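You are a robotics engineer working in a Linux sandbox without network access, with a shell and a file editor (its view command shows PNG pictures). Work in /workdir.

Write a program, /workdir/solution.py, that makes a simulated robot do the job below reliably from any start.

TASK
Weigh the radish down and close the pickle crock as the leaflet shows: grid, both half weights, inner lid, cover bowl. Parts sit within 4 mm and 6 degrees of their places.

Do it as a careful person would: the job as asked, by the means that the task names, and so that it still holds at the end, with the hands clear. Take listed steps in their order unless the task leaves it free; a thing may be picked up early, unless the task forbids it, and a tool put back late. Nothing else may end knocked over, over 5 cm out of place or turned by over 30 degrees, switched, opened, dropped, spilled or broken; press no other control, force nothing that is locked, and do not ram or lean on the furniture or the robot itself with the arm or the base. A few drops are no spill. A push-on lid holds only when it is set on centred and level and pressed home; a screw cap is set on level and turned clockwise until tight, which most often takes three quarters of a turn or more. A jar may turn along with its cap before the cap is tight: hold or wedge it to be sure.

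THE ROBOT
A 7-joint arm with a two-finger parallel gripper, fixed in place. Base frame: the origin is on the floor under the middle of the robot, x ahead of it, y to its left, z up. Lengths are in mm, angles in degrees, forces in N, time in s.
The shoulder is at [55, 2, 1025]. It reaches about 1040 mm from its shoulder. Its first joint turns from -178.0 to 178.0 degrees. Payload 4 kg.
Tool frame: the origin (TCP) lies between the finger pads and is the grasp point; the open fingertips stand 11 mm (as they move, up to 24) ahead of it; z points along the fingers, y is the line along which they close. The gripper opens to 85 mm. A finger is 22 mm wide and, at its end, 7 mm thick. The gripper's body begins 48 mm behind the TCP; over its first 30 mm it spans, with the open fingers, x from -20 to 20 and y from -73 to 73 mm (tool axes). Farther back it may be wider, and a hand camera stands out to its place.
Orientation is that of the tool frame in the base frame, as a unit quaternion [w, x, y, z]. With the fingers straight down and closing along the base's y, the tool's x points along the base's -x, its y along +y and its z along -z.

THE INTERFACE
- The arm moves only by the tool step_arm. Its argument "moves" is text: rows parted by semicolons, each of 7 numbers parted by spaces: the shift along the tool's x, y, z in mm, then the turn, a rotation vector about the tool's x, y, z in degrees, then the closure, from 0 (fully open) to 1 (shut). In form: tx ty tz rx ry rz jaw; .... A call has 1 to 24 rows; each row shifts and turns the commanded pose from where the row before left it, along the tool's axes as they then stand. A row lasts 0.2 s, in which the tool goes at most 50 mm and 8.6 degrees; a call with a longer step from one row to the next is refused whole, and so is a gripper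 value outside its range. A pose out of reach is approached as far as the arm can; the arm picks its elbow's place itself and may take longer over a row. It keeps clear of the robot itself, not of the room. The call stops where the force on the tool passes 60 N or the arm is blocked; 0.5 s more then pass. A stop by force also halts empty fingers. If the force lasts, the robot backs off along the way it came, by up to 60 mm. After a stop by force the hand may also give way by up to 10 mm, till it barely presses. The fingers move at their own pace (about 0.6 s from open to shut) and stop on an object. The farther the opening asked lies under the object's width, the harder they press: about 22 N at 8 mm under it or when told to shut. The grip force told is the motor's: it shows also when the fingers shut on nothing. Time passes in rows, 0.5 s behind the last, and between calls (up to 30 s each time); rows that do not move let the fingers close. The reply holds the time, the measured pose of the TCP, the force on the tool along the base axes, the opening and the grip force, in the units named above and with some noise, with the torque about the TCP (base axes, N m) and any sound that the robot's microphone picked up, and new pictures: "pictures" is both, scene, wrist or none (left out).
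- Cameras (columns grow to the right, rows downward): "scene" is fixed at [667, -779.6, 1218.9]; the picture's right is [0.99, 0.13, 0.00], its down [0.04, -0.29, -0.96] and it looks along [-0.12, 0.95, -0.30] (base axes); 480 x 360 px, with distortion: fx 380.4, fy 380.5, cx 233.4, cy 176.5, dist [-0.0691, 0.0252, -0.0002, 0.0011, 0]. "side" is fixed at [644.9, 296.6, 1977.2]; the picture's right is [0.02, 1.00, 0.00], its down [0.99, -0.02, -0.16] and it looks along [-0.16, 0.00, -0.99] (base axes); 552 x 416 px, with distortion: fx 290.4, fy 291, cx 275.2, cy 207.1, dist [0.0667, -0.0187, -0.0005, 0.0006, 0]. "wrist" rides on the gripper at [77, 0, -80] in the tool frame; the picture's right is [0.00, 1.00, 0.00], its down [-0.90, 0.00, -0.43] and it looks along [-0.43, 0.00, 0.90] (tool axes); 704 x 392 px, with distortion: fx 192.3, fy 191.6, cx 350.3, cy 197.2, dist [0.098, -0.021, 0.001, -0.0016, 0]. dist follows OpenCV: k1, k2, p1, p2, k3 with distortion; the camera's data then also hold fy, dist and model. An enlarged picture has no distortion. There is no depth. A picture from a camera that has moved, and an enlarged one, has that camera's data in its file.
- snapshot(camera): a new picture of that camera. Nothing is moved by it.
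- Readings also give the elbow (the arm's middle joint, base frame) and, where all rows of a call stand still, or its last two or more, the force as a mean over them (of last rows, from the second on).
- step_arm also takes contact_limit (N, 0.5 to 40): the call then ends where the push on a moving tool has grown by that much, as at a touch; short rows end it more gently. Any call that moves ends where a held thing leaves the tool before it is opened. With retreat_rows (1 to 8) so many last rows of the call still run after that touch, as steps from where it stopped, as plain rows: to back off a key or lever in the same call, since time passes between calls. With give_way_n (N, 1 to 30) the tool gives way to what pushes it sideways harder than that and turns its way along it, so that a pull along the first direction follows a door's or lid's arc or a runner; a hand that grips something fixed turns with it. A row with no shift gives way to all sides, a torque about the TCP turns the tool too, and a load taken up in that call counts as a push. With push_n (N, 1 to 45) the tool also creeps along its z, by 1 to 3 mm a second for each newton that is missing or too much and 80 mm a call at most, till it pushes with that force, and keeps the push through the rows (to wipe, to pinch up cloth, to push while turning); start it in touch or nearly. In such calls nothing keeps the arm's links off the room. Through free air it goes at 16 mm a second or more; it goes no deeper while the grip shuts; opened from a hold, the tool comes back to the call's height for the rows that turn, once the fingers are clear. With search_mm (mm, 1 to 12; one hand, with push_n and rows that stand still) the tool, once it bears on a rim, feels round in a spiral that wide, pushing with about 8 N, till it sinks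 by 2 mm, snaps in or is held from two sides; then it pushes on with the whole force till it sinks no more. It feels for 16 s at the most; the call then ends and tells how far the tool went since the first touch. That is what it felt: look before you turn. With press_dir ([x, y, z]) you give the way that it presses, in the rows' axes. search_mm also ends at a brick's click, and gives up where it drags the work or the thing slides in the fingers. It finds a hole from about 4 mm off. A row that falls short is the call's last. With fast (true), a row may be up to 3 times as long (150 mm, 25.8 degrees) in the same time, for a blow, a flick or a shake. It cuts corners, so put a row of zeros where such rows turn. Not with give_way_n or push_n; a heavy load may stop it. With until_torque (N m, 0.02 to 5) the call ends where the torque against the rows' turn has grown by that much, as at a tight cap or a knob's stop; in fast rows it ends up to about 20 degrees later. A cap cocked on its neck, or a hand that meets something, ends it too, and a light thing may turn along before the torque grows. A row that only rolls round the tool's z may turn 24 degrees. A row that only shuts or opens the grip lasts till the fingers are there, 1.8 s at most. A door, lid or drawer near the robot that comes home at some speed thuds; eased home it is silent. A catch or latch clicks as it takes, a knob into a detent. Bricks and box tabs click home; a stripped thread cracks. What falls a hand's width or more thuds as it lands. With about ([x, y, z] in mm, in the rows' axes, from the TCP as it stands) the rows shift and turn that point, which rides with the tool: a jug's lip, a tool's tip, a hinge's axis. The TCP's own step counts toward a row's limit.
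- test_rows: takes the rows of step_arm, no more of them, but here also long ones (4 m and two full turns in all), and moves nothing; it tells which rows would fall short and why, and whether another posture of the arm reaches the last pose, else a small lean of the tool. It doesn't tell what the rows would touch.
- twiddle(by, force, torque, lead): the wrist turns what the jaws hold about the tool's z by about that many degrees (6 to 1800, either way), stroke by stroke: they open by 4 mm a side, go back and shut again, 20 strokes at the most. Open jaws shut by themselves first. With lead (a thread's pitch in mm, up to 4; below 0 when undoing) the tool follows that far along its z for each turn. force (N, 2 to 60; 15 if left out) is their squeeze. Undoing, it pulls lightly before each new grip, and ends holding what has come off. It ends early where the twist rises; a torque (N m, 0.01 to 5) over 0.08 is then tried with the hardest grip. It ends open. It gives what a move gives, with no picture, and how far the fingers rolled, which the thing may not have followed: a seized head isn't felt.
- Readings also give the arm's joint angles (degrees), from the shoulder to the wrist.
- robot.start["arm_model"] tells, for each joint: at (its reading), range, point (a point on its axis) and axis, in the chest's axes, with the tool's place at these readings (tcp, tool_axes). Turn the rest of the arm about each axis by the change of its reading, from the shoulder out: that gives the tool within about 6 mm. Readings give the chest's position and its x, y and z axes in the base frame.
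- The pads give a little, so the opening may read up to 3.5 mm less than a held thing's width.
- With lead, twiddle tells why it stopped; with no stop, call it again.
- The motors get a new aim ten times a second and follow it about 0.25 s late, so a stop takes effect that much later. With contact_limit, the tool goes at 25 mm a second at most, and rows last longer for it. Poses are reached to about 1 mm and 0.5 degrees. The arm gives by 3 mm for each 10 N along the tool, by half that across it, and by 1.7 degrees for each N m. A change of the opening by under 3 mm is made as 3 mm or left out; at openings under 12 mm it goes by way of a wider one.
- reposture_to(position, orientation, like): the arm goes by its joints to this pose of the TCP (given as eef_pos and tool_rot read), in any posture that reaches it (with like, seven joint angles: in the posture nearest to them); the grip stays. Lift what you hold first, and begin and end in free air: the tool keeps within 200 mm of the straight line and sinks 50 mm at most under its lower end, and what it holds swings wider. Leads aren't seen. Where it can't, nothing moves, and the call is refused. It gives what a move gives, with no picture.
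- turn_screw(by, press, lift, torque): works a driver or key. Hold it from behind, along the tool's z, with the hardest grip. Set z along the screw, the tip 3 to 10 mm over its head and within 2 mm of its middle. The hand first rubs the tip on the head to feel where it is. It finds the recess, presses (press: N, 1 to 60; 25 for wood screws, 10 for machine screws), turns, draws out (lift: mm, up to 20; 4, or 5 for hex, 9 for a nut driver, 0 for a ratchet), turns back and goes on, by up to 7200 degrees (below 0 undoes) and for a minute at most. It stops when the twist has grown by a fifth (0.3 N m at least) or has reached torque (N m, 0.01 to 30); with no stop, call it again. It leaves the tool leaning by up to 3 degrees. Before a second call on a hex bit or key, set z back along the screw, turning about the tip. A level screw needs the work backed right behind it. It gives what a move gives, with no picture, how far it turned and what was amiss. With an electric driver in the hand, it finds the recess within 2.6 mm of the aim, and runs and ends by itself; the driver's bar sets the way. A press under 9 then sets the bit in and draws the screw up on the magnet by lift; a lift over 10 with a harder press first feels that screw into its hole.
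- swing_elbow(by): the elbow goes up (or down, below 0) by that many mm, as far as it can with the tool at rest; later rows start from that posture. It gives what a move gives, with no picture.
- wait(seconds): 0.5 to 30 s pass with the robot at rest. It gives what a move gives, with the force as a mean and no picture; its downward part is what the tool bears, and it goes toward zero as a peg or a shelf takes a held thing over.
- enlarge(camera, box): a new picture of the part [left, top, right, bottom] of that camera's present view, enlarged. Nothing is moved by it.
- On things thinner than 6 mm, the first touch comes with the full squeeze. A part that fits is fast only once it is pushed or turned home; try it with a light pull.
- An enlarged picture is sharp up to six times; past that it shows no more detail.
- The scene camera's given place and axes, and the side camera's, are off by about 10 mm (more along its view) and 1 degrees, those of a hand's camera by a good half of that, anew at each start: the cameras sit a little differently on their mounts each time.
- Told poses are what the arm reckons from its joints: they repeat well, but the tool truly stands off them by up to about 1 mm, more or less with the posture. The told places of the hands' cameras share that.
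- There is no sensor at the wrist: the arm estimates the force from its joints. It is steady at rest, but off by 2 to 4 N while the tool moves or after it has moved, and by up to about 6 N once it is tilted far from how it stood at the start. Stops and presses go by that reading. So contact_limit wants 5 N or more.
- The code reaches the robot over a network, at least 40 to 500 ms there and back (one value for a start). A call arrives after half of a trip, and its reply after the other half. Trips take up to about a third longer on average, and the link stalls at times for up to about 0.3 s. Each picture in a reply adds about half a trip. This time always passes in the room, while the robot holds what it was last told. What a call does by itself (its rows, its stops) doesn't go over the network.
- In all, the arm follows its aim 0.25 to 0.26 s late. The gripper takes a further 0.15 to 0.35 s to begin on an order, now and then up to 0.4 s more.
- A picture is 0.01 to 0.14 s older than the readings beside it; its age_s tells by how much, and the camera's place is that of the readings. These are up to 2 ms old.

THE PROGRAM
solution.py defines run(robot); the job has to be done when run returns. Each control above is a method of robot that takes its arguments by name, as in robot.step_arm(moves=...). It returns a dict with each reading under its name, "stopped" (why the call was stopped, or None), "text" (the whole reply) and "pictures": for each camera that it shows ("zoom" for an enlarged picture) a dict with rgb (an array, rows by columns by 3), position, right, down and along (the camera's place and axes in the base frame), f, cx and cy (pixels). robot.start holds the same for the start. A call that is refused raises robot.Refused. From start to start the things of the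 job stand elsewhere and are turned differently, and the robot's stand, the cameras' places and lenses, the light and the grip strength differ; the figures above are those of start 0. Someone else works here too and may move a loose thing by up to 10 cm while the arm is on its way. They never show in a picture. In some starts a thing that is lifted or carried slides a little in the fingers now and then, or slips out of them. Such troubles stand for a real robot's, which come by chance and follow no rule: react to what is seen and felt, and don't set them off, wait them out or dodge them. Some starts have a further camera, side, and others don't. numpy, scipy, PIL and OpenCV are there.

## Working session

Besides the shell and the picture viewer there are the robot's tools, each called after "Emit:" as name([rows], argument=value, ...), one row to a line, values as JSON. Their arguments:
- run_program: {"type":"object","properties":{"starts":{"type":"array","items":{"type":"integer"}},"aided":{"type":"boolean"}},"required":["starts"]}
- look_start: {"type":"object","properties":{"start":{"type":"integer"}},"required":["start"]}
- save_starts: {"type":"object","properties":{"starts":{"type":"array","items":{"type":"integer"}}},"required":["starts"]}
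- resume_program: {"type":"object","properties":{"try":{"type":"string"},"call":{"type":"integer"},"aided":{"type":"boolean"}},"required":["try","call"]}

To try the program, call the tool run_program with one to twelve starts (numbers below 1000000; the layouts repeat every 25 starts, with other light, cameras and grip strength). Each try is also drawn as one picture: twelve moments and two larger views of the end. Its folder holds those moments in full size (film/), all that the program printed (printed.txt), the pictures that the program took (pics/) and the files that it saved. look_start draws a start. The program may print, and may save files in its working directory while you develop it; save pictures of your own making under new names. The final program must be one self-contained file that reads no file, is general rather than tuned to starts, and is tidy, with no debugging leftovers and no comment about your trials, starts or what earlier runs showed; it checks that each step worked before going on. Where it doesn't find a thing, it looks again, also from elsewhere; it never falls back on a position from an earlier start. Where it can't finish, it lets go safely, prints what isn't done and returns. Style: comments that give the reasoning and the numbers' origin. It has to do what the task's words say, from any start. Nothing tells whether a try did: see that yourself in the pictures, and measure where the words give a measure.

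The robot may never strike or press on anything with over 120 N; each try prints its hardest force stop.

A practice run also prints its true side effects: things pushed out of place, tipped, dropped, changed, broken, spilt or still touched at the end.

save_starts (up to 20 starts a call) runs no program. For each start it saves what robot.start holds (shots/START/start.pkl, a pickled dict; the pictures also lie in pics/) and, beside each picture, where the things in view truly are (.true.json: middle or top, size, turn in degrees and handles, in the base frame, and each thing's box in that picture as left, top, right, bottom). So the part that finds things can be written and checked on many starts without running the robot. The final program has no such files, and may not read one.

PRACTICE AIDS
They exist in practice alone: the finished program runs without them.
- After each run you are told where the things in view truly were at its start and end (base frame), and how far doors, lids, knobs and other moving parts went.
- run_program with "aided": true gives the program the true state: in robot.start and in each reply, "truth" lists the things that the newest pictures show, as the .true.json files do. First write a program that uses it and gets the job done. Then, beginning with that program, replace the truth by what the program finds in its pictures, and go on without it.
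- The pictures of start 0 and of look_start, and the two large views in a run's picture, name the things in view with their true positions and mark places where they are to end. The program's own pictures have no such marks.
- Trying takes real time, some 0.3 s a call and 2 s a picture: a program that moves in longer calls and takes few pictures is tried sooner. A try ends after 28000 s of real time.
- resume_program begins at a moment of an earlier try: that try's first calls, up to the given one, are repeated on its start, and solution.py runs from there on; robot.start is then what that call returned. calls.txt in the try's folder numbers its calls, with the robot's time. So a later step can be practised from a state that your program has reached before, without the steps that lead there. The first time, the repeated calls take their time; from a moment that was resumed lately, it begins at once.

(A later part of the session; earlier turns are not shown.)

View /workdir/tmp/m.png

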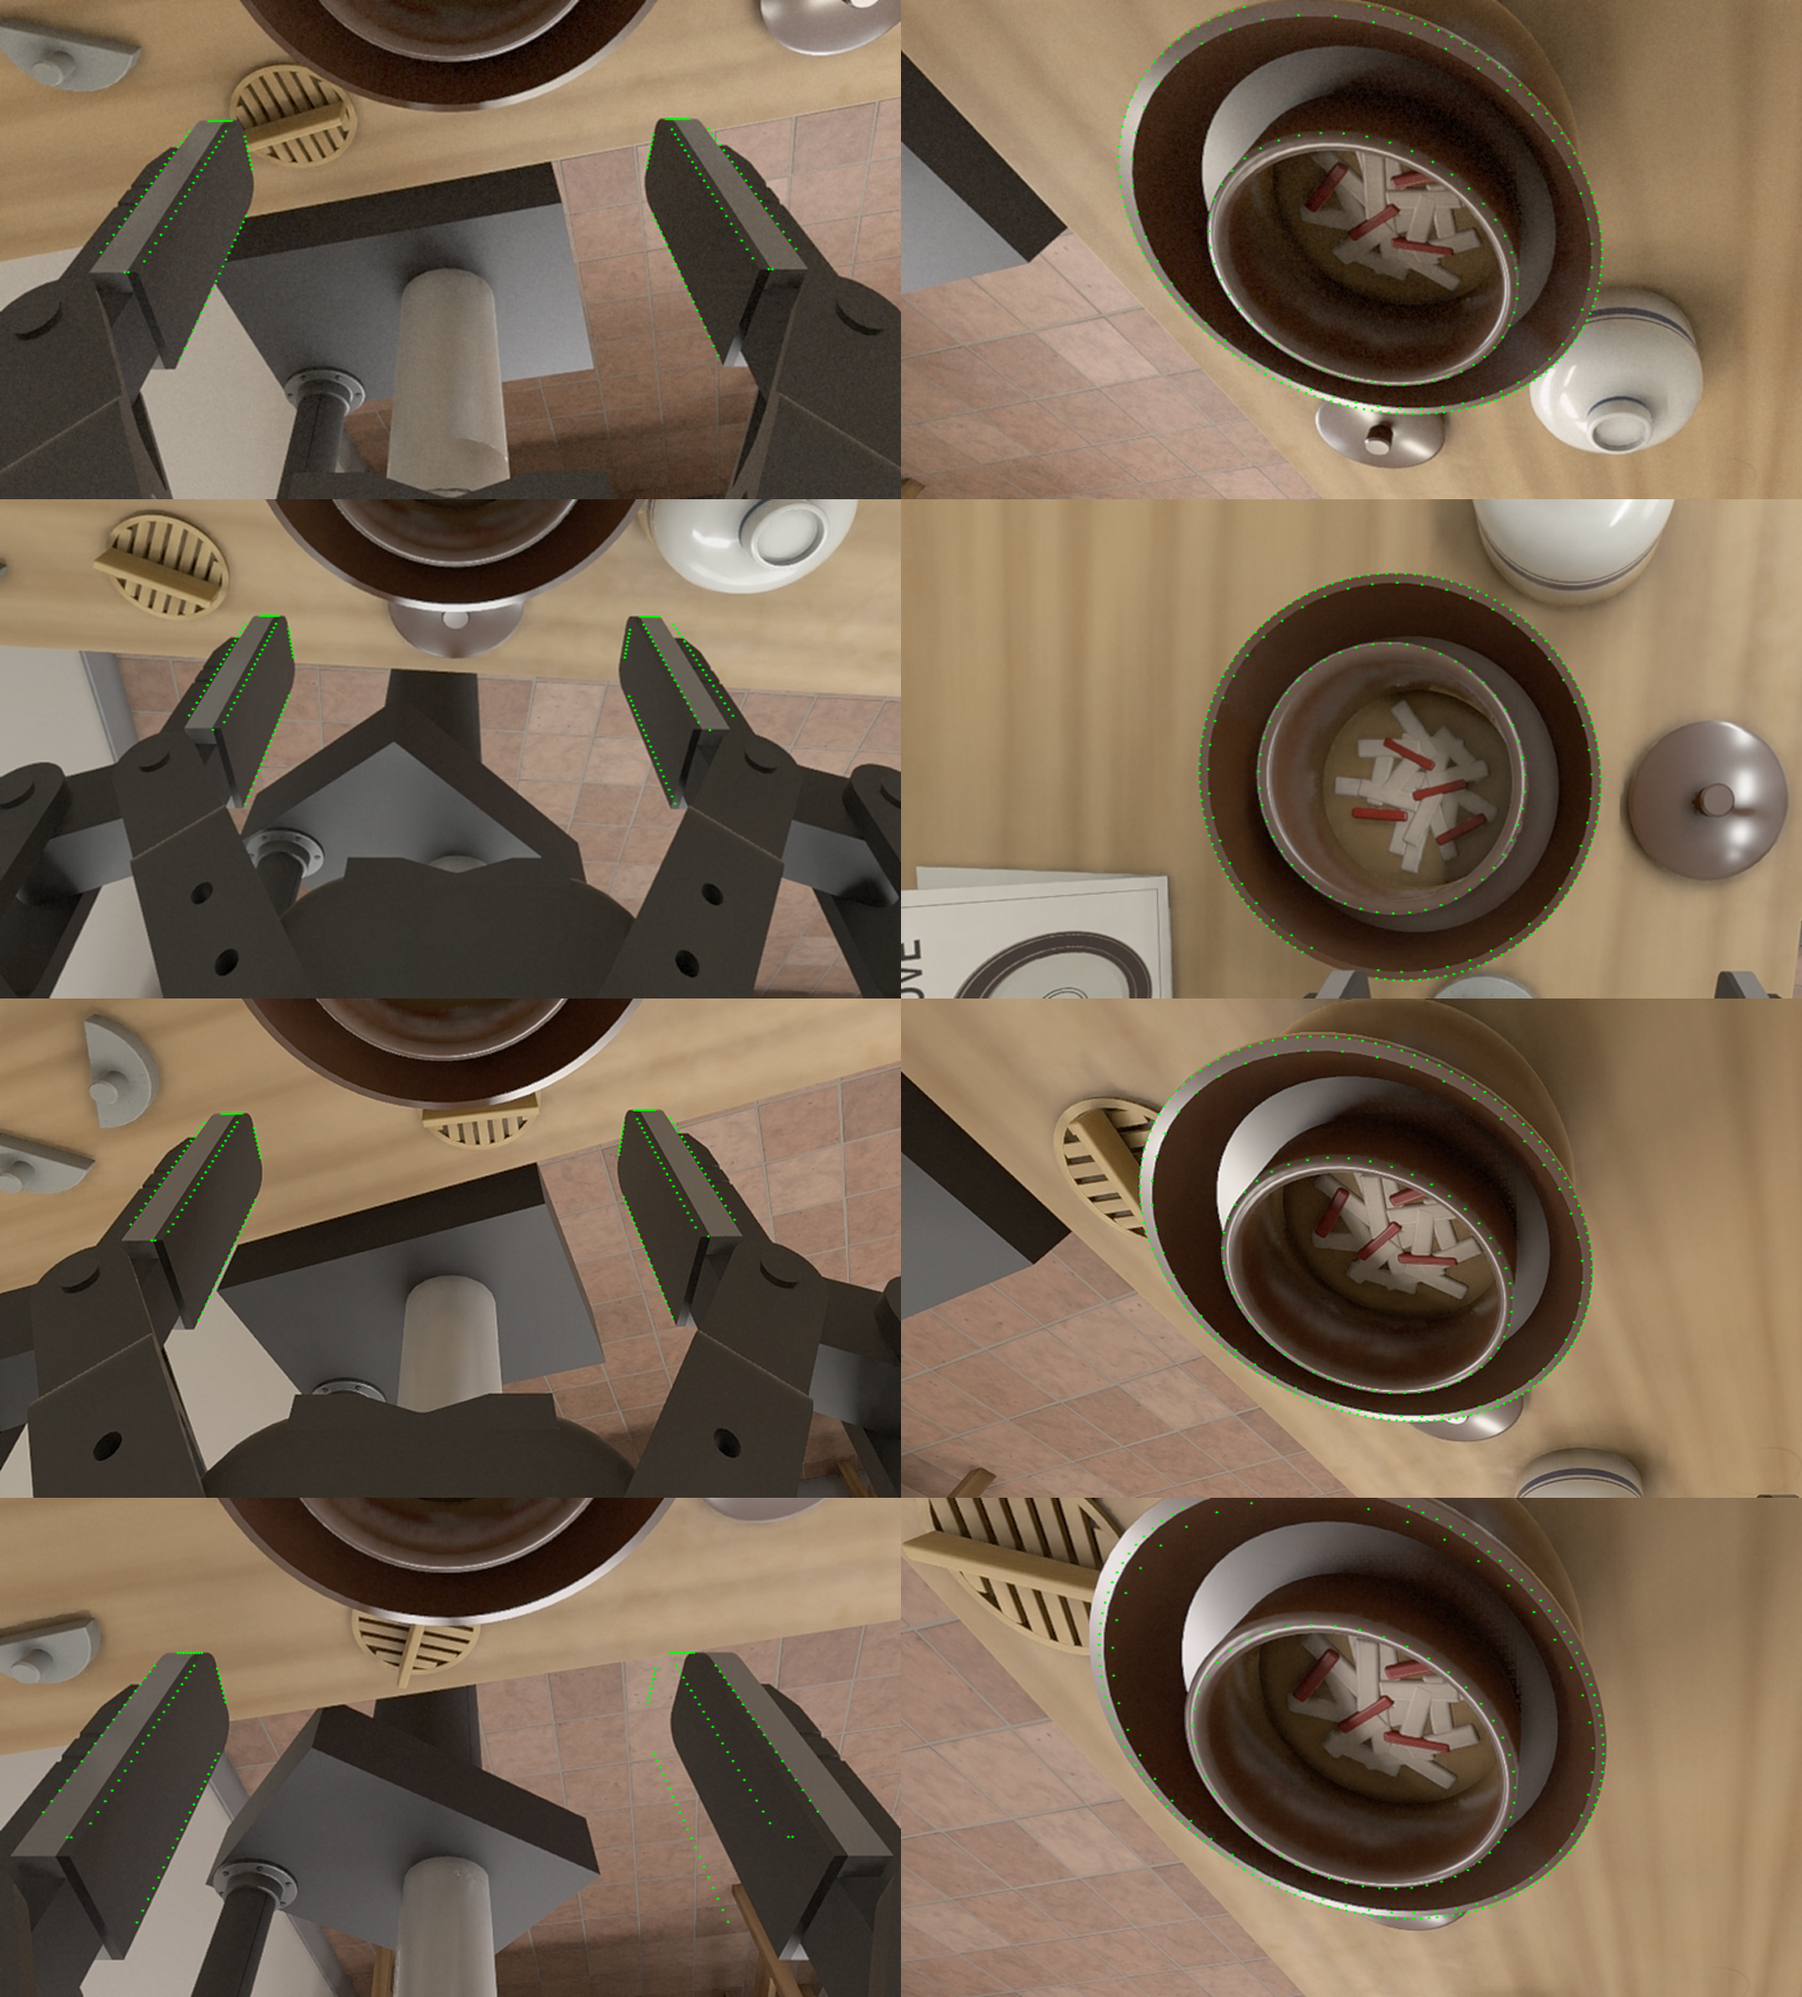

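```bash
cd /workdir; ls; ls src dev runs; wc -l src/* dev/*; cat src/a_geom.py src/b_shapes.py
```

```text
dev
mont.py
ov.py
pics
runs
shots
solution.py
src
start0
tmp
dev:
c1.py
col.py
e1.py
e2.py
e3.py
m1.py
m2.py
meas.py
v.py
xlib.py

runs:
002_start1
004_start7
005_start7
006_start12
007_start12
008_start12
008_start20
008_start3
008_start8

src:
a_geom.py
b_shapes.py
c_view.py
e_arm.py
   80 src/a_geom.py
  143 src/b_shapes.py
  169 src/c_view.py
  105 src/e_arm.py
   34 dev/c1.py
   24 dev/col.py
   29 dev/e1.py
   30 dev/e2.py
   46 dev/e3.py
   36 dev/m1.py
   20 dev/m2.py
   58 dev/meas.py
   13 dev/v.py
   54 dev/xlib.py
  841 total
import itertools

import cv2
import numpy as np
from scipy.optimize import least_squares
from scipy.spatial.transform import Rotation

# ---------------------------------------------------------------------------
# Poses: 4 x 4 matrices, mm and degrees
# ---------------------------------------------------------------------------

UP = np.array([0.0, 0.0, 1.0])
inv = np.linalg.inv
norm = np.linalg.norm


def pose(shift=(0, 0, 0), turn=(0, 0, 0)):
    """A pose from a shift and a rotation vector."""
    m = np.eye(4)
    m[:3, :3] = cv2.Rodrigues(np.radians(np.array(turn, float)))[0]
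    m[:3, 3] = shift
    return m


def upright(place, yaw=0.0):
    return pose(place, (0, 0, yaw))


def fingers_down(place, yaw, pitch=0.0):
    """A tool pose with its x towards yaw; a pitch swings the fingers that way too."""
    return upright(place, yaw) @ pose(turn=(180, 0, 0)) @ pose(turn=(0, pitch, 0))


def apply(m, points):
    return np.asarray(points, float) @ m[:3, :3].T + m[:3, 3]


def turn_of(m):
    return Rotation.from_matrix(m[:3, :3]).as_rotvec(degrees=True)


def bearing(vector):
    return np.degrees(np.arctan2(vector[1], vector[0]))


def heading(yaw):
    return np.array([np.cos(np.radians(yaw)), np.sin(np.radians(yaw)), 0.0])


def wrap(angle, period=360.0):
    return (angle + period / 2) % period - period / 2


def yaw_of(m):
    return bearing(m[:3, 0])


def tilt_of(m):
    """The angle between a pose's z and the vertical, whether z points up or down."""
    return np.degrees(np.arccos(min(1.0, abs(m[2, 2]))))


def shifted(m, shift):
    """The pose moved along the base's axes."""
    return pose(shift) @ m


def at_height(m, z):
    return shifted(m, (z - m[2, 3]) * UP)


def gap(a, b):
    """The level distance between two poses."""
    return norm(a[:2, 3] - b[:2, 3])


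class Trouble(Exception):
    """A step did not work out; the message says what was seen or felt."""


# ---------------------------------------------------------------------------
# Shapes. Sizes are measured on enlarged pictures of the parts and of the hand.
# A part's frame stands on its underside, on the crock's axis once it is seated.
# ---------------------------------------------------------------------------

def arc(radius, z, count, first=0.0, last=360.0, centre=(0, 0), slopes=None):
    """Points on a level circle, as rows of place, tangent and two face normals.

    Without slopes the circle is a crease. With them (the elevations of the normals below
    and above it) it lies on a smooth surface and shows only where it is the outline.
    """
    a = np.radians(first + (last - first) * (np.arange(count) + 0.5) / count)
    out = np.c_[np.cos(a), np.sin(a), 0 * a]
    faces = [np.cos(s) * out + np.sin(s) * UP for s in np.radians(slopes or [])]
    return np.hstack([radius * out + [*centre, z], np.cross(UP, out),
                      *(faces or [np.zeros((count, 6))])])


def line(start, end, count):
    """Points on a straight crease, in the same form."""
    start, end = np.array(start, float), np.array(end, float)
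    s = (np.arange(count)[:, None] + 0.5) / count
    tangent = np.tile((end - start) / norm(end - start), (count, 1))
    return np.hstack([start + s * (end - start), tangent, np.zeros((count, 6))])


def turned_outline(profile, count):
    """The circles that can be the outline of a smooth body with this (radius, z) profile."""
    rise = np.diff(np.array(profile, float), axis=0)
    slopes = list(np.degrees(np.arctan2(-rise[:, 0], rise[:, 1])))
    return [arc(r, z, count, slopes=pair)
            for (r, z), pair in zip(profile[1:], zip(slopes, slopes[1:]))]


def between(value, low, high):
    return (value > low) & (value < high)


def radius_of(p, y=0.0):
    return np.hypot(p[..., 0], p[..., 1] - y)


class Shape:
    """What the camera and the hand need to know of a thing."""

    def __init__(self, name, curves, solid, **facts):
        self.name = name
        self.curves = curves
        self.edges = np.vstack(curves)
        self.solid = solid          # (points, margin) -> which lie inside the grown body
        self.__dict__.update(facts)


RIM_RADIUS, RIM_Z = 92.0, 154.0                 # the moat's outer rim
NECK_BORE, NECK_RADIUS, NECK_Z = 53.0, 58.0, 168.0
KNOB_Y = 25.0                                   # a weight's knob, from the crock's axis


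def crock_solid(p, margin):
    r, z = radius_of(p), p[..., 2]
    outside = np.interp(z, [0, 40, 85, 122, 130, RIM_Z], [60, 79, 88, 70, 77, RIM_RADIUS])
    inside = np.interp(z, [132, RIM_Z], [74, 88])
    wall = between(r, inside - margin, outside + margin) & between(z, 132, RIM_Z + margin)
    body = between(r, NECK_BORE - margin, outside + margin) & between(z, 0, 132)
    return wall | body | between(r, NECK_BORE - margin, NECK_RADIUS + margin) & between(z, 0, NECK_Z + margin)


def grid_solid(p, margin):
    return (np.abs(p) < np.array([46, 4, 28]) + margin).all(-1) & (p[..., 2] > 5)


def weight_solid(p, margin):
    slab = (radius_of(p) < 50.3 + margin) & (p[..., 1] > 5.3 - margin) & (p[..., 2] < 12 + margin)
    knob = (radius_of(p, KNOB_Y) < 10.5 + margin) & (p[..., 2] < 32 + margin)
    return (slab | knob) & (p[..., 2] > -margin)


def lid_solid(p, margin):
    top = np.where(radius_of(p) < 11.5 + margin, 30, 11)
    return (radius_of(p) < 58 + margin) & between(p[..., 2], 7 - margin, top + margin)


BOWL_PROFILE = [(67, 0), (67, 44), (64.5, 53), (57, 62), (42, 70), (22, 74)]


def bowl_solid(p, margin):
    r, z = zip(*BOWL_PROFILE)
    return (radius_of(p) < np.interp(p[..., 2], z, r) + margin) & between(p[..., 2], -margin, 88 + margin)


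def grid_curves():
    curves = [arc(50.5, 5, 70), arc(45.5, 5, 70)]
    for side in (1, -1):
        curves.append(line((-43, 4 * side, 27), (43, 4 * side, 27), 24))
        for x in (4.2, 7.2, 15.6, 18.6, 27.0, 30.0):          # the slats' edges
            end = np.sqrt(44 ** 2 - (x + 1.5) ** 2) - 3
            curves.append(np.vstack([line((side * x, 7 * half, 5), (side * x, end * half, 5), 5)
                                     for half in (1, -1)]))
    return curves


CROCK = Shape("crock", [arc(RIM_RADIUS, RIM_Z, 140), arc(88, RIM_Z, 50), arc(NECK_RADIUS, NECK_Z - 2, 50)],
              crock_solid)
GRID = Shape("grid", grid_curves(), grid_solid)
WEIGHT = Shape("half weight",
               [arc(50.3, 11.5, 70, 8, 172), line((-48, 5.3, 11.5), (48, 5.3, 11.5), 50),
                arc(50.3, 0, 35, 8, 172), line((-48, 5.3, 0), (48, 5.3, 0), 25),
                arc(9, 32, 24, centre=(0, KNOB_Y))], weight_solid)
LID = Shape("inner lid", [arc(58, 10, 110), arc(10, 30, 20), arc(12, 28, 20)], lid_solid)
BOWL = Shape("cover bowl", [*turned_outline(BOWL_PROFILE, 110), arc(67, 0, 70), arc(20, 88, 30),
                            arc(24, 86.5, 30)], bowl_solid)


def fingertip(opening):
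    """How far the tips stand ahead of the TCP: the fingers swing on 57 mm links."""
    return np.sqrt(57.0 ** 2 - (opening / 2 - 5.8) ** 2) - 32.6


def finger_shape(opening):
    """The pads' edges that face the wrist camera, and all of the hand that can hide things."""
    tip, curves = fingertip(opening), []
    root = tip - 37.5
    for side in (1, -1):
        inner, outer = side * opening / 2, side * (opening / 2 + 7)
        curves += [line((11, inner, root + 1), (11, inner, tip - 6), 20),
                   line((11, outer, root + 1), (11, outer, tip - 6), 20),
                   line((-11, inner, root + 1), (-11, inner, tip - 6), 20),
                   line((11, inner + side, root), (11, outer - side, root), 10),
                   line((9.5, inner + side, tip - 1.5), (9.5, outer - side, tip - 1.5), 10),
                   line((-5, inner, tip), (5, inner, tip), 8)]

    def solid(p, margin):
        x, y, z = np.abs(p[..., 0]), np.abs(p[..., 1]), p[..., 2]
        heights = [-75, root - 8, root, root + 4, tip]
        inner = np.interp(z, heights, np.array([-opening / 2, 0, 0, 0, 0]) + opening / 2)
        outer = np.interp(z, heights, np.array([76 - opening / 2, 35, 30, 15, 13]) + opening / 2)
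        thick = np.interp(z, heights, [20, 20, 15, 11, 11])
        palm = (x < 20 + margin) & (y < 45) & (z < -48 + margin)
        return palm | (x < thick + margin) & between(y, inner - margin, outer + margin) & (z < tip + margin)

    return Shape("fingers", curves, solid)
```

```bash
cd /workdir; cat src/c_view.py src/e_arm.py
```

```text
# ---------------------------------------------------------------------------
# Pictures, and fitting shapes to the edges in them
# ---------------------------------------------------------------------------

def sample(image, at):
    """The image's values at pixel positions (an array of shape n x m x 2)."""
    return cv2.remap(image, at.astype(np.float32), None, cv2.INTER_LINEAR, borderMode=cv2.BORDER_REPLICATE)


def edge_field(image, floor, blur):
    """Edge direction as a doubled angle (two channels), near unit length on clear edges.

    Strength is levelled off so that a faint outline counts as much as a highlight.
    """
    gx, gy = (cv2.Sobel(image, cv2.CV_32F, *d, scale=1 / 8) for d in ((1, 0), (0, 1)))
    field = np.dstack([(gx * gx - gy * gy).sum(-1), (2 * gx * gy).sum(-1), (gx * gx + gy * gy).sum(-1)])
    field = cv2.GaussianBlur(field, (0, 0), blur)
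    return field[..., :2] / (field[..., 2:] + floor ** 2)


class Camera:
    """The wrist camera's place on the tool: as told, and the error found in that."""

    def __init__(self, tool, picture):
        self.told_mount = inv(tool) @ self.told_pose(picture)
        self.error = np.zeros(6)

    @staticmethod
    def told_pose(picture):
        axes = np.array([picture["right"], picture["down"], picture["along"]]).T
        return pose(picture["position"], Rotation.from_matrix(axes).as_rotvec(degrees=True))

    def mount(self, error=None):
        error = self.error if error is None else error
        return self.told_mount @ pose(error[:3], error[3:])


class View:
    """One wrist picture, with the tool's pose and the fingers as they were in it."""

    def __init__(self, picture, camera, opening):
        self.camera = camera
        self.rgb = np.asarray(picture["rgb"], np.float32)
        # The square root evens out contrast and grain between light and shade.
        self.image = cv2.GaussianBlur(16 * np.sqrt(self.rgb), (0, 0), 0.8)
        self.size = np.array(self.rgb.shape[1::-1])
        self.focal = np.array([picture["f"], picture.get("fy", picture["f"])])
        self.centre = np.array([picture["cx"], picture["cy"]])
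        self.lens = picture.get("dist", np.zeros(5))
        self.tool = camera.told_pose(picture) @ inv(camera.told_mount)
        self.fingers = finger_shape(opening)

    @property
    def eye(self):
        return self.tool @ self.camera.mount()

    def pixels(self, points):
        """Where points in the camera's frame appear; those outside the lens's field go far off."""
        z = np.maximum(points[..., 2], 1e-3)
        x, y = points[..., 0] / z, points[..., 1] / z
        k1, k2, p1, p2, _ = self.lens
        r2 = np.minimum(x * x + y * y, 4.5)
        k = 1 + k1 * r2 + k2 * r2 * r2
        bent = np.stack([x * k + 2 * p1 * x * y + p2 * (r2 + 2 * x * x),
                         y * k + 2 * p2 * x * y + p1 * (r2 + 2 * y * y)], -1)
        return np.clip(bent * self.focal + self.centre, -1e4, 1e4)

    def project(self, points):
        return self.pixels(apply(inv(self.eye), points))

    def frames(self, pixels, border=3):
        return between(pixels, border, self.size - 1 - border).all(-1)

    def shown_edges(self, shape, place, blockers):
        """The shape's edge points that can be seen, in its own frame.

        The place, and that of each (shape, place) that may block it, is in the camera's frame.
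        """
        edges = shape.edges
        points = apply(place, edges[:, :3])
        sight = -points / norm(points, axis=1)[:, None]
        own = sight @ place[:3, :3]
        smooth = edges[:, 6:].any(1)
        outline = (own * edges[:, 6:9]).sum(1) * (own * edges[:, 9:]).sum(1) <= 0
        shown = self.frames(self.pixels(points)) & (outline | ~smooth)
        rays = points[:, None] + sight[:, None] * np.arange(2.0, 170, 2.5)[:, None]
        for body, at in [(shape, place), *blockers]:
            margin = -0.8 if at is place else 1.5
            shown &= ~body.solid(apply(inv(at), rays), margin).any(1)
        return edges[shown]

    def outline(self, edges, place):
        """Pixel positions and unit normals of edge points."""
        at = self.pixels(apply(place, edges[:, :3]))
        along = self.pixels(apply(place, edges[:, :3] + 0.1 * edges[:, 3:6])) - at
        along /= norm(along, axis=1)[:, None] + 1e-12
        return at, along[:, ::-1] * [1, -1]

    def seek_edges(self, at, normal, reach):
        """Along each normal, the best edge within reach (pixels): its place, and if there is one."""
        s = np.arange(-np.ceil(reach) - 1.5, np.ceil(reach) + 1.6, 0.5)
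        lines = at[:, None] + normal[:, None] * s[:, None]
        along = (normal[:, ::-1] * [1, -1])[:, None]
        profile = np.mean([sample(self.image, lines + k * along) for k in range(-2, 3)], 0)
        slope = norm(profile[:, 2:] - profile[:, :-2], axis=-1)
        before, peak, after, s = slope[:, :-2], slope[:, 1:-1], slope[:, 2:], s[2:-2]
        merit = np.sqrt(peak) * np.exp(-(s / reach) ** 2) * ((peak >= before) & (peak > after) & (peak > 2.0))
        best = np.arange(len(at)), merit.argmax(1)
        bend = np.minimum((before - 2 * peak + after)[best], -1e-6)
        offset = s[best[1]] + np.clip(0.25 * (before - after)[best] / bend, -0.5, 0.5)
        return at + normal * offset[:, None], merit[best] > 0


def refine(targets, placing, guess, spread, reaches, prior=None):
    """Fit parameters so that the shapes' edges fall on the pictures' edges.

    targets: (view, shape) pairs. placing(x): for each of them the shape's place and its
    blockers, in the camera's frame. spread: how far each parameter may be from the prior
    (the guess, unless given). reaches: how far to seek edges in each round, in mm.
    Returns the parameters and, for each target, the share of its visible edge points that
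    was found and how many these were.
    """
    x = np.array(guess, float)
    prior = x.copy() if prior is None else prior
    for reach in reaches:
        matches = []
        for (view, shape), (place, blockers) in zip(targets, placing(x)):
            edges = view.shown_edges(shape, place, blockers)
            if len(edges) < 12:
                return x, np.zeros(len(targets)), np.zeros(len(targets))
            at, normal = view.outline(edges, place)
            scale = view.focal[0] / np.median(apply(place, edges[:, :3])[:, 2])      # pixels per mm
            window = max(reach * scale, 1.5)
            found, good = view.seek_edges(at, normal, window)
            matches.append((view, edges[good], found[good], normal[good], window, len(edges)))

        def misses(x):
            return [((view.pixels(apply(place, edges[:, :3])) - found) * normal).sum(1) / window
                    for (view, edges, found, normal, window, _), (place, _) in zip(matches, placing(x))]

        def residuals(x):
            # A miss of over a third of the window is most likely another edge, so it counts little.
            soft = [np.sign(m) * np.sqrt(np.log1p((3 * m) ** 2)) for m in misses(x)]
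            return np.concatenate([*soft, (x - prior) / spread])

        x = least_squares(residuals, x, x_scale=spread, max_nfev=8, ftol=1e-4).x
    hits = np.array([(np.abs(m) < 0.6).sum() for m in misses(x)])
    return x, hits / [match[-1] for match in matches], hits


def best_guesses(view, shape, placing, guesses, count=3):
    """The few parameter sets under which the shape's edges lie best on the picture's."""
    field = edge_field(view.image, 2.0, 2.0)
    place, blockers = placing(np.median(guesses, axis=0))[0]
    edges = view.shown_edges(shape, place, blockers)
    if len(edges) < 12:
        return guesses[:1]
    scores = []
    for x in guesses:
        at, n = view.outline(edges, placing(x)[0][0])
        doubled = np.c_[n[:, 0] ** 2 - n[:, 1] ** 2, 2 * n[:, 0] * n[:, 1]]
        scores.append((sample(field, at[None])[0] * doubled).sum())
    return guesses[np.argsort(scores)[::-1][:count]]


def lattice(*ranges):
    return np.array(list(itertools.product(*ranges)), float)


# ---------------------------------------------------------------------------
# The arm
# ---------------------------------------------------------------------------

class Arm:
    """Turns poses in the base frame into rows, and knows what the arm can reach."""

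    def __init__(self, robot):
        self.robot = robot
        self.reading = robot.start
        self.closure = 0.0
        model = robot.start["arm_model"]
        joints = np.array(model["point"], float)
        self.shoulder = np.array(robot.start["chest position"]) + [*joints[0, :2], joints[1, 2]]
        self.upper_arm = norm(joints[3] - joints[1])
        self.forearm = norm(joints[5] - joints[3])
        self.hand = norm(np.array(model["tcp"]) - joints[5])

    @property
    def tool(self):
        w, x, y, z = self.reading["tool_rot"]
        turn = Rotation.from_quat([x, y, z, w]).as_rotvec(degrees=True)
        return pose(self.reading["eef_pos"], turn)

    @property
    def opening(self):
        return self.reading["grip_width"]

    def azimuth(self, place):
        return bearing(np.asarray(place)[:2] - self.shoulder[:2])

    def wrist(self, tool):
        return tool[:3, 3] - self.hand * tool[:3, 2]

    def roll(self, tool):
        """About what the last joint reads in this pose: 0 with the camera outermost."""
        return wrap(self.split(tool)[0] - self.azimuth(self.wrist(tool)))

    def reaches(self, tool):
        """Whether the pose lies well inside the joints' ranges, with the elbow up."""
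        span = self.wrist(tool) - self.shoulder
        d, a, b = norm(span), self.upper_arm, self.forearm
        # 15 mm short of full stretch the elbow is still bent by 23 degrees; the
        # lower bound keeps it 15 degrees off its other stop.
        if not 325 < d < a + b - 15 or abs(self.roll(tool)) > 162:
            return False
        along = span / d
        above = UP - along * along[2]
        foot = (a * a - b * b + d * d) / (2 * d)
        elbow = foot * along + np.sqrt(a * a - foot * foot) * above / norm(above)
        bend = np.degrees(np.arccos(np.clip((span - elbow) @ tool[:3, 2] / b, -1, 1)))
        return bend < 111                      # the sixth joint ends at 117 degrees

    @staticmethod
    def split(tool):
        """A tool pose as a yaw with the fingers straight down, then a lean (rotation vector)."""
        axis = np.cross(-UP, tool[:3, 2])
        lean = axis * tilt_of(tool) / max(norm(axis), 1e-9)
        return yaw_of(pose(turn=-lean) @ tool), lean

    def path(self, goal, step):
        """Poses along the straight line to the goal, eased in and out."""
        start = self.tool
        (yaw, lean), (end_yaw, end_lean) = self.split(start), self.split(goal)
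        # Turn the way that keeps the last joint between its stops, even if it is longer.
        joint = self.reading["joint angles"][6]
        roll = joint + wrap(self.roll(start) - joint)
        swing = wrap(self.azimuth(self.wrist(goal)) - self.azimuth(self.wrist(start)))
        turn = self.roll(goal) - roll + swing
        if abs(wrap(turn)) < 20:
            turn = wrap(turn)
        shift = goal[:3, 3] - start[:3, 3]
        size = max(norm(shift) / step, (abs(turn) + norm(end_lean - lean)) / 8.2)
        speeds = np.ones(int(size) + 1)
        if size > 2:
            speeds = np.r_[0.3, 0.7, np.ones(int(size) - 1), 0.7, 0.3]
        for s in np.cumsum(speeds) / speeds.sum():
            turned = pose(turn=lean + s * (end_lean - lean)) @ fingers_down((0, 0, 0), yaw + s * turn)
            yield shifted(turned, start[:3, 3] + s * shift)

    def send(self, rows, **options):
        text = ";".join(" ".join(f"{v:.3f}" for v in (*row, self.closure)) for row in rows)
        self.reading = self.robot.step_arm(moves=text, **options)
        return self.reading["stopped"]

    def move(self, goal, step=45.0, **options):
        """Go to the goal. Returns why the robot stopped on the way, or None."""
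        poses = [self.tool, *self.path(goal, step)]
        steps = [inv(a) @ b for a, b in zip(poses, poses[1:])]
        rows = [[*s[:3, 3], *turn_of(s)] for s in steps]
        for first in range(0, len(rows), 24):
            stopped = self.send(rows[first:first + 24], **options)
            if stopped:
                return stopped
        return None

    def set_opening(self, width):
        self.closure = float(np.clip(1 - width / 85.0, 0, 1))
        self.send([[0] * 6] * 2)
        self.pause()

    def pause(self):
        self.reading = self.robot.wait(seconds=0.5)
```

```bash
cd /workdir; cat dev/v.py dev/c1.py dev/e3.py dev/e2.py mont.py
```

```text
import sys,pickle,glob,time; sys.path.insert(0,'/workdir')
from mont import mont
def loadsrc(files):
    g={}
    exec(compile(''.join(open('/workdir/src/'+f).read() for f in files),'src','exec'),g); return g
def overlay(view,items,sc=1.3,text=''):
    import cv2,numpy as np
    im=cv2.resize((255*(view.rgb[...,::-1]/255.)**.7).astype(np.uint8),None,fx=sc,fy=sc,interpolation=cv2.INTER_CUBIC)
    for shape,place,bl in items:
        e=view.shown_edges(shape,place,bl); at,_=view.outline(e,place)
        for q in (at+.5)*sc-.5: cv2.circle(im,tuple(np.round(q*16).astype(int)),11,(0,255,0),-1,cv2.LINE_AA,4)
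    cv2.putText(im,text,(4,16),0,.55,(0,255,255),1)
    return im
from v import *
globals().update(loadsrc(['a_geom.py','b_shapes.py','c_view.py']))
SH={'crock':CROCK,'bamboo grid':GRID,'half weight':WEIGHT,'inner lid':LID,'cover bowl':BOWL}
def tpose(t):
    m=upright([*t['centre'][:2],740],t['yaw'])
    return m@pose((0,-27.8,0)) if t['name']=='half weight' else m
def data(s):
    log,truth,mount=pickle.load(open(f'runs/008_start{s}/log.pkl','rb')); truth['crock']=truth['pickle crock']
    st=pickle.load(open(f'shots/{s}/start.pkl','rb')); w,x,y,z=st['tool_rot']
    cam=Camera(pose(st['eef_pos'],Rotation.from_quat([x,y,z,w]).as_rotvec(degrees=True)),st['pictures']['wrist'])
    V=[]
    for tag,k,p,r in log:
        v=View(p,cam,r['grip_width']); v.tag=tag; v.kind=k; v.r=r; V.append(v)
    Z=[v for v in V if v.kind=='zoom']; Z[1].tag='fingers'
    return cam,V,Z,truth
if __name__=='__main__':
  ims=[];out={}
  for s in (12,3,8,20):
    cam,V,Z,truth=data(s); F=Z[1]
    print('tool from cam - reading',[ (v.tool[:3,3]-v.r['eef_pos']).round(1) for v in Z[::5]])
    t0=time.time()
    pl=lambda x:[(inv(cam.mount(x)),[])]
    G=best_guesses(F,F.fingers,pl,lattice(range(-8,9,2),range(-10,11,2),range(-15,16,3),[0],[0],[0]))
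    R=[refine([(F,F.fingers)],pl,g,[5,5,8,.6,.6,.6],(2,1,.5,.4),prior=np.zeros(6)) for g in G]
    x,sh,h=max(R,key=lambda r:r[1][0]); print(s,x.round(2),sh,h,time.time()-t0); cam.error=x
    ims.append(overlay(F,[(F.fingers,*pl(x)[0])]))
    C=[v for v in Z if v.tag=='crock']; T=tpose(truth['crock'])
    def pl2(x):
        m=cam.mount(x[:6]); return [(inv(m),[])]+[(inv(v.tool@m)@shifted(T,x[6:9]+x[9+3*i:12+3*i]),[(v.fingers,inv(m))]) for i,v in enumerate(C)]
    x0=np.r_[x,0,0,0,np.zeros(3*len(C))]
    x,sh,h=refine([(F,F.fingers)]+[(v,CROCK) for v in C],pl2,x0,np.r_[5,5,8,.6,.6,.6,20,20,20,.1*np.ones(3*len(C))],(3,2,1,.6,.6),prior=x0*0)
    print('   ',x[:9].round(2),x[9:].round(1),sh.round(2)); cam.error=x[:6]; out[s]=x[:6]
    ims.append(overlay(C[2],[(CROCK,*pl2(x)[3])]))
  mont(ims,'tmp/m.png',2); pickle.dump(out,open('tmp/err.pkl','wb'))
import pickle
def run(robot):
    arm=Arm(robot); log=[]; truth={}
    def cam(p):
        m=np.eye(4); u,_,w=np.linalg.svd(np.array([p['right'],p['down'],p['along']]).T); m[:3,:3]=u@w; m[:3,3]=p['position']; return m
    mount=inv(arm.tool)@cam(robot.start['pictures']['wrist'])
    def note(r):
        t=r['truth']; t=t['things'] if isinstance(t,dict) else t
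        for k in t:
            n=k['name']
            if n=='half weight' and n in truth and norm(np.array(truth[n]['centre'])-k['centre'])>5: n='half weight2'
            truth[n]=k
    note(robot.start)
    def snap(tag,c=None,rad=None):
        r=robot.snapshot(camera='wrist'); note(r); p=r['pictures']['wrist']; log.append((tag,'wide',p,{k:v for k,v in arm.reading.items() if k not in('pictures','truth')}))
        if c is None: return
        for cc,rr in zip(c,rad):
            C=cam(p); q=apply(inv(C),np.array(cc)); a=np.linspace(0,6.28,24); d=q/norm(q); u=np.cross(d,[0,1,0]); u/=norm(u); v=np.cross(d,u)
            X=q+rr*(np.outer(np.cos(a),u)+np.outer(np.sin(a),v)); uv=X[:,:2]/X[:,2:]; uv*=1+.098*(uv**2).sum(1)[:,None]-.021*(uv**2).sum(1)[:,None]**2; uv=uv*p['f']+[p['cx'],p['cy']]
            H,W=p['rgb'].shape[:2]
            z=robot.enlarge(camera='wrist',box=[int(max(0,uv[:,0].min())),int(max(0,uv[:,1].min())),int(min(W,uv[:,0].max())),int(min(H,uv[:,1].max()))])
            log.append((tag,'zoom',z['pictures']['zoom'],log[-1][3]))
    def go(g):
        if not arm.reaches(g): print('unreachable',g[:3,3].round()); return False
        s=arm.move(g); e=inv(g)@arm.tool; a=norm(e[:3,3]); arm.move(g); e2=inv(g)@arm.tool; arm.move(g); e3=inv(g)@arm.tool
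        print('go',g[:3,3].round(),s,'err',e[:3,3].round(1),turn_of(e).round(1),e2[:3,3].round(1),e3[:3,3].round(1),turn_of(e3).round(1),'roll',round(arm.roll(g)),arm.reading['joint angles']); return True
    def view(c,yaw,pitch,dist,side=0):
        g=fingers_down((0,0,0),yaw,pitch); C=g@mount
        d=C[:3,2]-0.2*C[:3,1]+side*C[:3,0]; d/=norm(d)
        return shifted(g,np.array(c)-dist*d-C[:3,3])
    az0=arm.azimuth(truth['pickle crock']['centre']) if 'pickle crock' in truth else 45
    for da in (-45,0,45):
        a=az0+da; go(fingers_down(arm.shoulder*[1,1,0]+400*heading(a)+1130*UP,a,28)); snap('survey')
    c=np.array(truth['pickle crock']['centre'])+[0,0,70]; az=arm.azimuth(c)
    for dy,pitch,dist,side in ((0,0,200,0),(90,20,230,0.3),(90,-20,260,-0.3),(-90,-20,260,0.3),(-90,20,230,-0.3),(0,25,330,0)):
        if go(view(c,az+dy,pitch,dist,side)):
            if dy==0: snap('crock',[c,apply(arm.tool,[0,0,-5])],[100,45])
            else: snap('crock',[c],[100])
    for n,rad,h in (('bamboo grid',60,0),('half weight',58,0),('inner lid',65,0),('cover bowl',82,0)):
        c=np.array(truth[n]['centre']); az=arm.azimuth(c)
        for dy,pitch,dist in ((0,25,300),(100,-25,420),(-100,-10,340)):
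            g=view(c,az+dy,pitch,dist)
            g=at_height(g,max(g[2,3],945))
            arm.move(at_height(arm.tool,1000))
            if arm.reaches(g) and arm.reaches(at_height(g,1000)): arm.move(at_height(g,1000)); go(g); snap(n,[c],[rad])
    pickle.dump((log,truth,mount),open('log.pkl','wb'))
def run(robot):
    x=X(robot); C=np.array([480.,-100.])
    def tr(tag):
        r=robot.snapshot(camera='wrist'); print('   TRUTH',tag,[(t['name'],t['centre'],t['yaw'],t['tilt']) for t in r['truth']['things']] if isinstance(r['truth'],dict) else [(t['name'],t['centre'],t['yaw'],t['tilt']) for t in r['truth']])
        x.log.append((tag,'wrist',r)); return r['pictures']['wrist']
    def u(a): return np.array([np.cos(np.radians(a)),np.sin(np.radians(a))])
    x.go([450,0,1050],0)
    jobs=[('grid',np.array([308,69.]),96,772,30,0,C,90,25),
          ('w1',np.array([399,213.])-2.8*u(152),-28,781,45,0,C-25*u(0),0,30),
          ('w2',np.array([328,379.])-2.8*u(60),60,781,45,0,C+25*u(0),0,30),
          ('lid',np.array([331,-351.]),-50,779,45,0,C,0,45),
          ('bowl',np.array([552,-313.]),-30,835,70,0,C,0,70)]
    for k,p,yaw,z,wo,wc,q,qyaw,wr in jobs:
        x.go([*p,1000],yaw,jaw=1-wo/85)
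        x.go([*p,z+30]); x.go([*p,z],step=10); 
        pic=tr(k+' pre'); x.zoom([*p,z-25],60,tag=k+' pre',p=pic)
        x.go([*p,z],jaw=1); print(robot.wait(seconds=0.5)['text'].replace('\n',' | '))
        x.go([*p,z+60],step=15); pic=tr(k+' lifted'); x.zoom([*p,z+35],62,tag=k+' held',p=pic)
        H=z-740+908+12
        x.go([*p,H+20]); x.go([*q,H+20],qyaw); x.go([*q,H]); 
        e=np.array(x.last['eef_pos'])[:2]-q; q=q-e; x.go([*q,H])
        pic=tr(k+' above'); x.zoom([*q,H-35],75,tag=k+' above',p=pic)
        r=x.go([*q,H-90],step=10,contact_limit=6); print(r['text'].replace('\n',' | '))
        print(robot.wait(seconds=0.5)['text'].replace('\n',' | '))
        pic=tr(k+' down'); x.zoom(x.p-[0,0,25],70,tag=k+' down',p=pic)
        x.go(x.p,jaw=1-wr/85); robot.wait(seconds=0.5)
        x.go([*x.p[:2],x.p[2]+50],step=10); x.go([*C,1010]); pic=tr(k+' after'); x.zoom([*C,900],100,tag=k+' after',p=pic)
        x.go([*C,1040])
    p=x.snap('scene'); x.zoom([*C,860],130,'scene','end',p)
    x.save()
import sys, cv2, numpy as np
def mont(files, out, cols=3, scale=1.0, label=True):
    ims=[]
    for f in files:
        im=cv2.imread(f) if isinstance(f,str) else f
        if scale!=1: im=cv2.resize(im,None,fx=scale,fy=scale,interpolation=cv2.INTER_CUBIC if scale>1 else cv2.INTER_AREA)
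        if label and isinstance(f,str): cv2.putText(im,f.split('/')[-1][:-4],(3,14),0,0.5,(0,255,255),1)
        ims.append(im)
    h=max(i.shape[0] for i in ims); w=max(i.shape[1] for i in ims)
    rows=(len(ims)+cols-1)//cols
    M=np.zeros((rows*h,cols*w,3),np.uint8)
    for k,i in enumerate(ims): M[k//cols*h:k//cols*h+i.shape[0],k%cols*w:k%cols*w+i.shape[1]]=i
    cv2.imwrite(out,M)
if __name__=='__main__':
    mont(sys.argv[4:],sys.argv[1],int(sys.argv[2]),float(sys.argv[3]))
```

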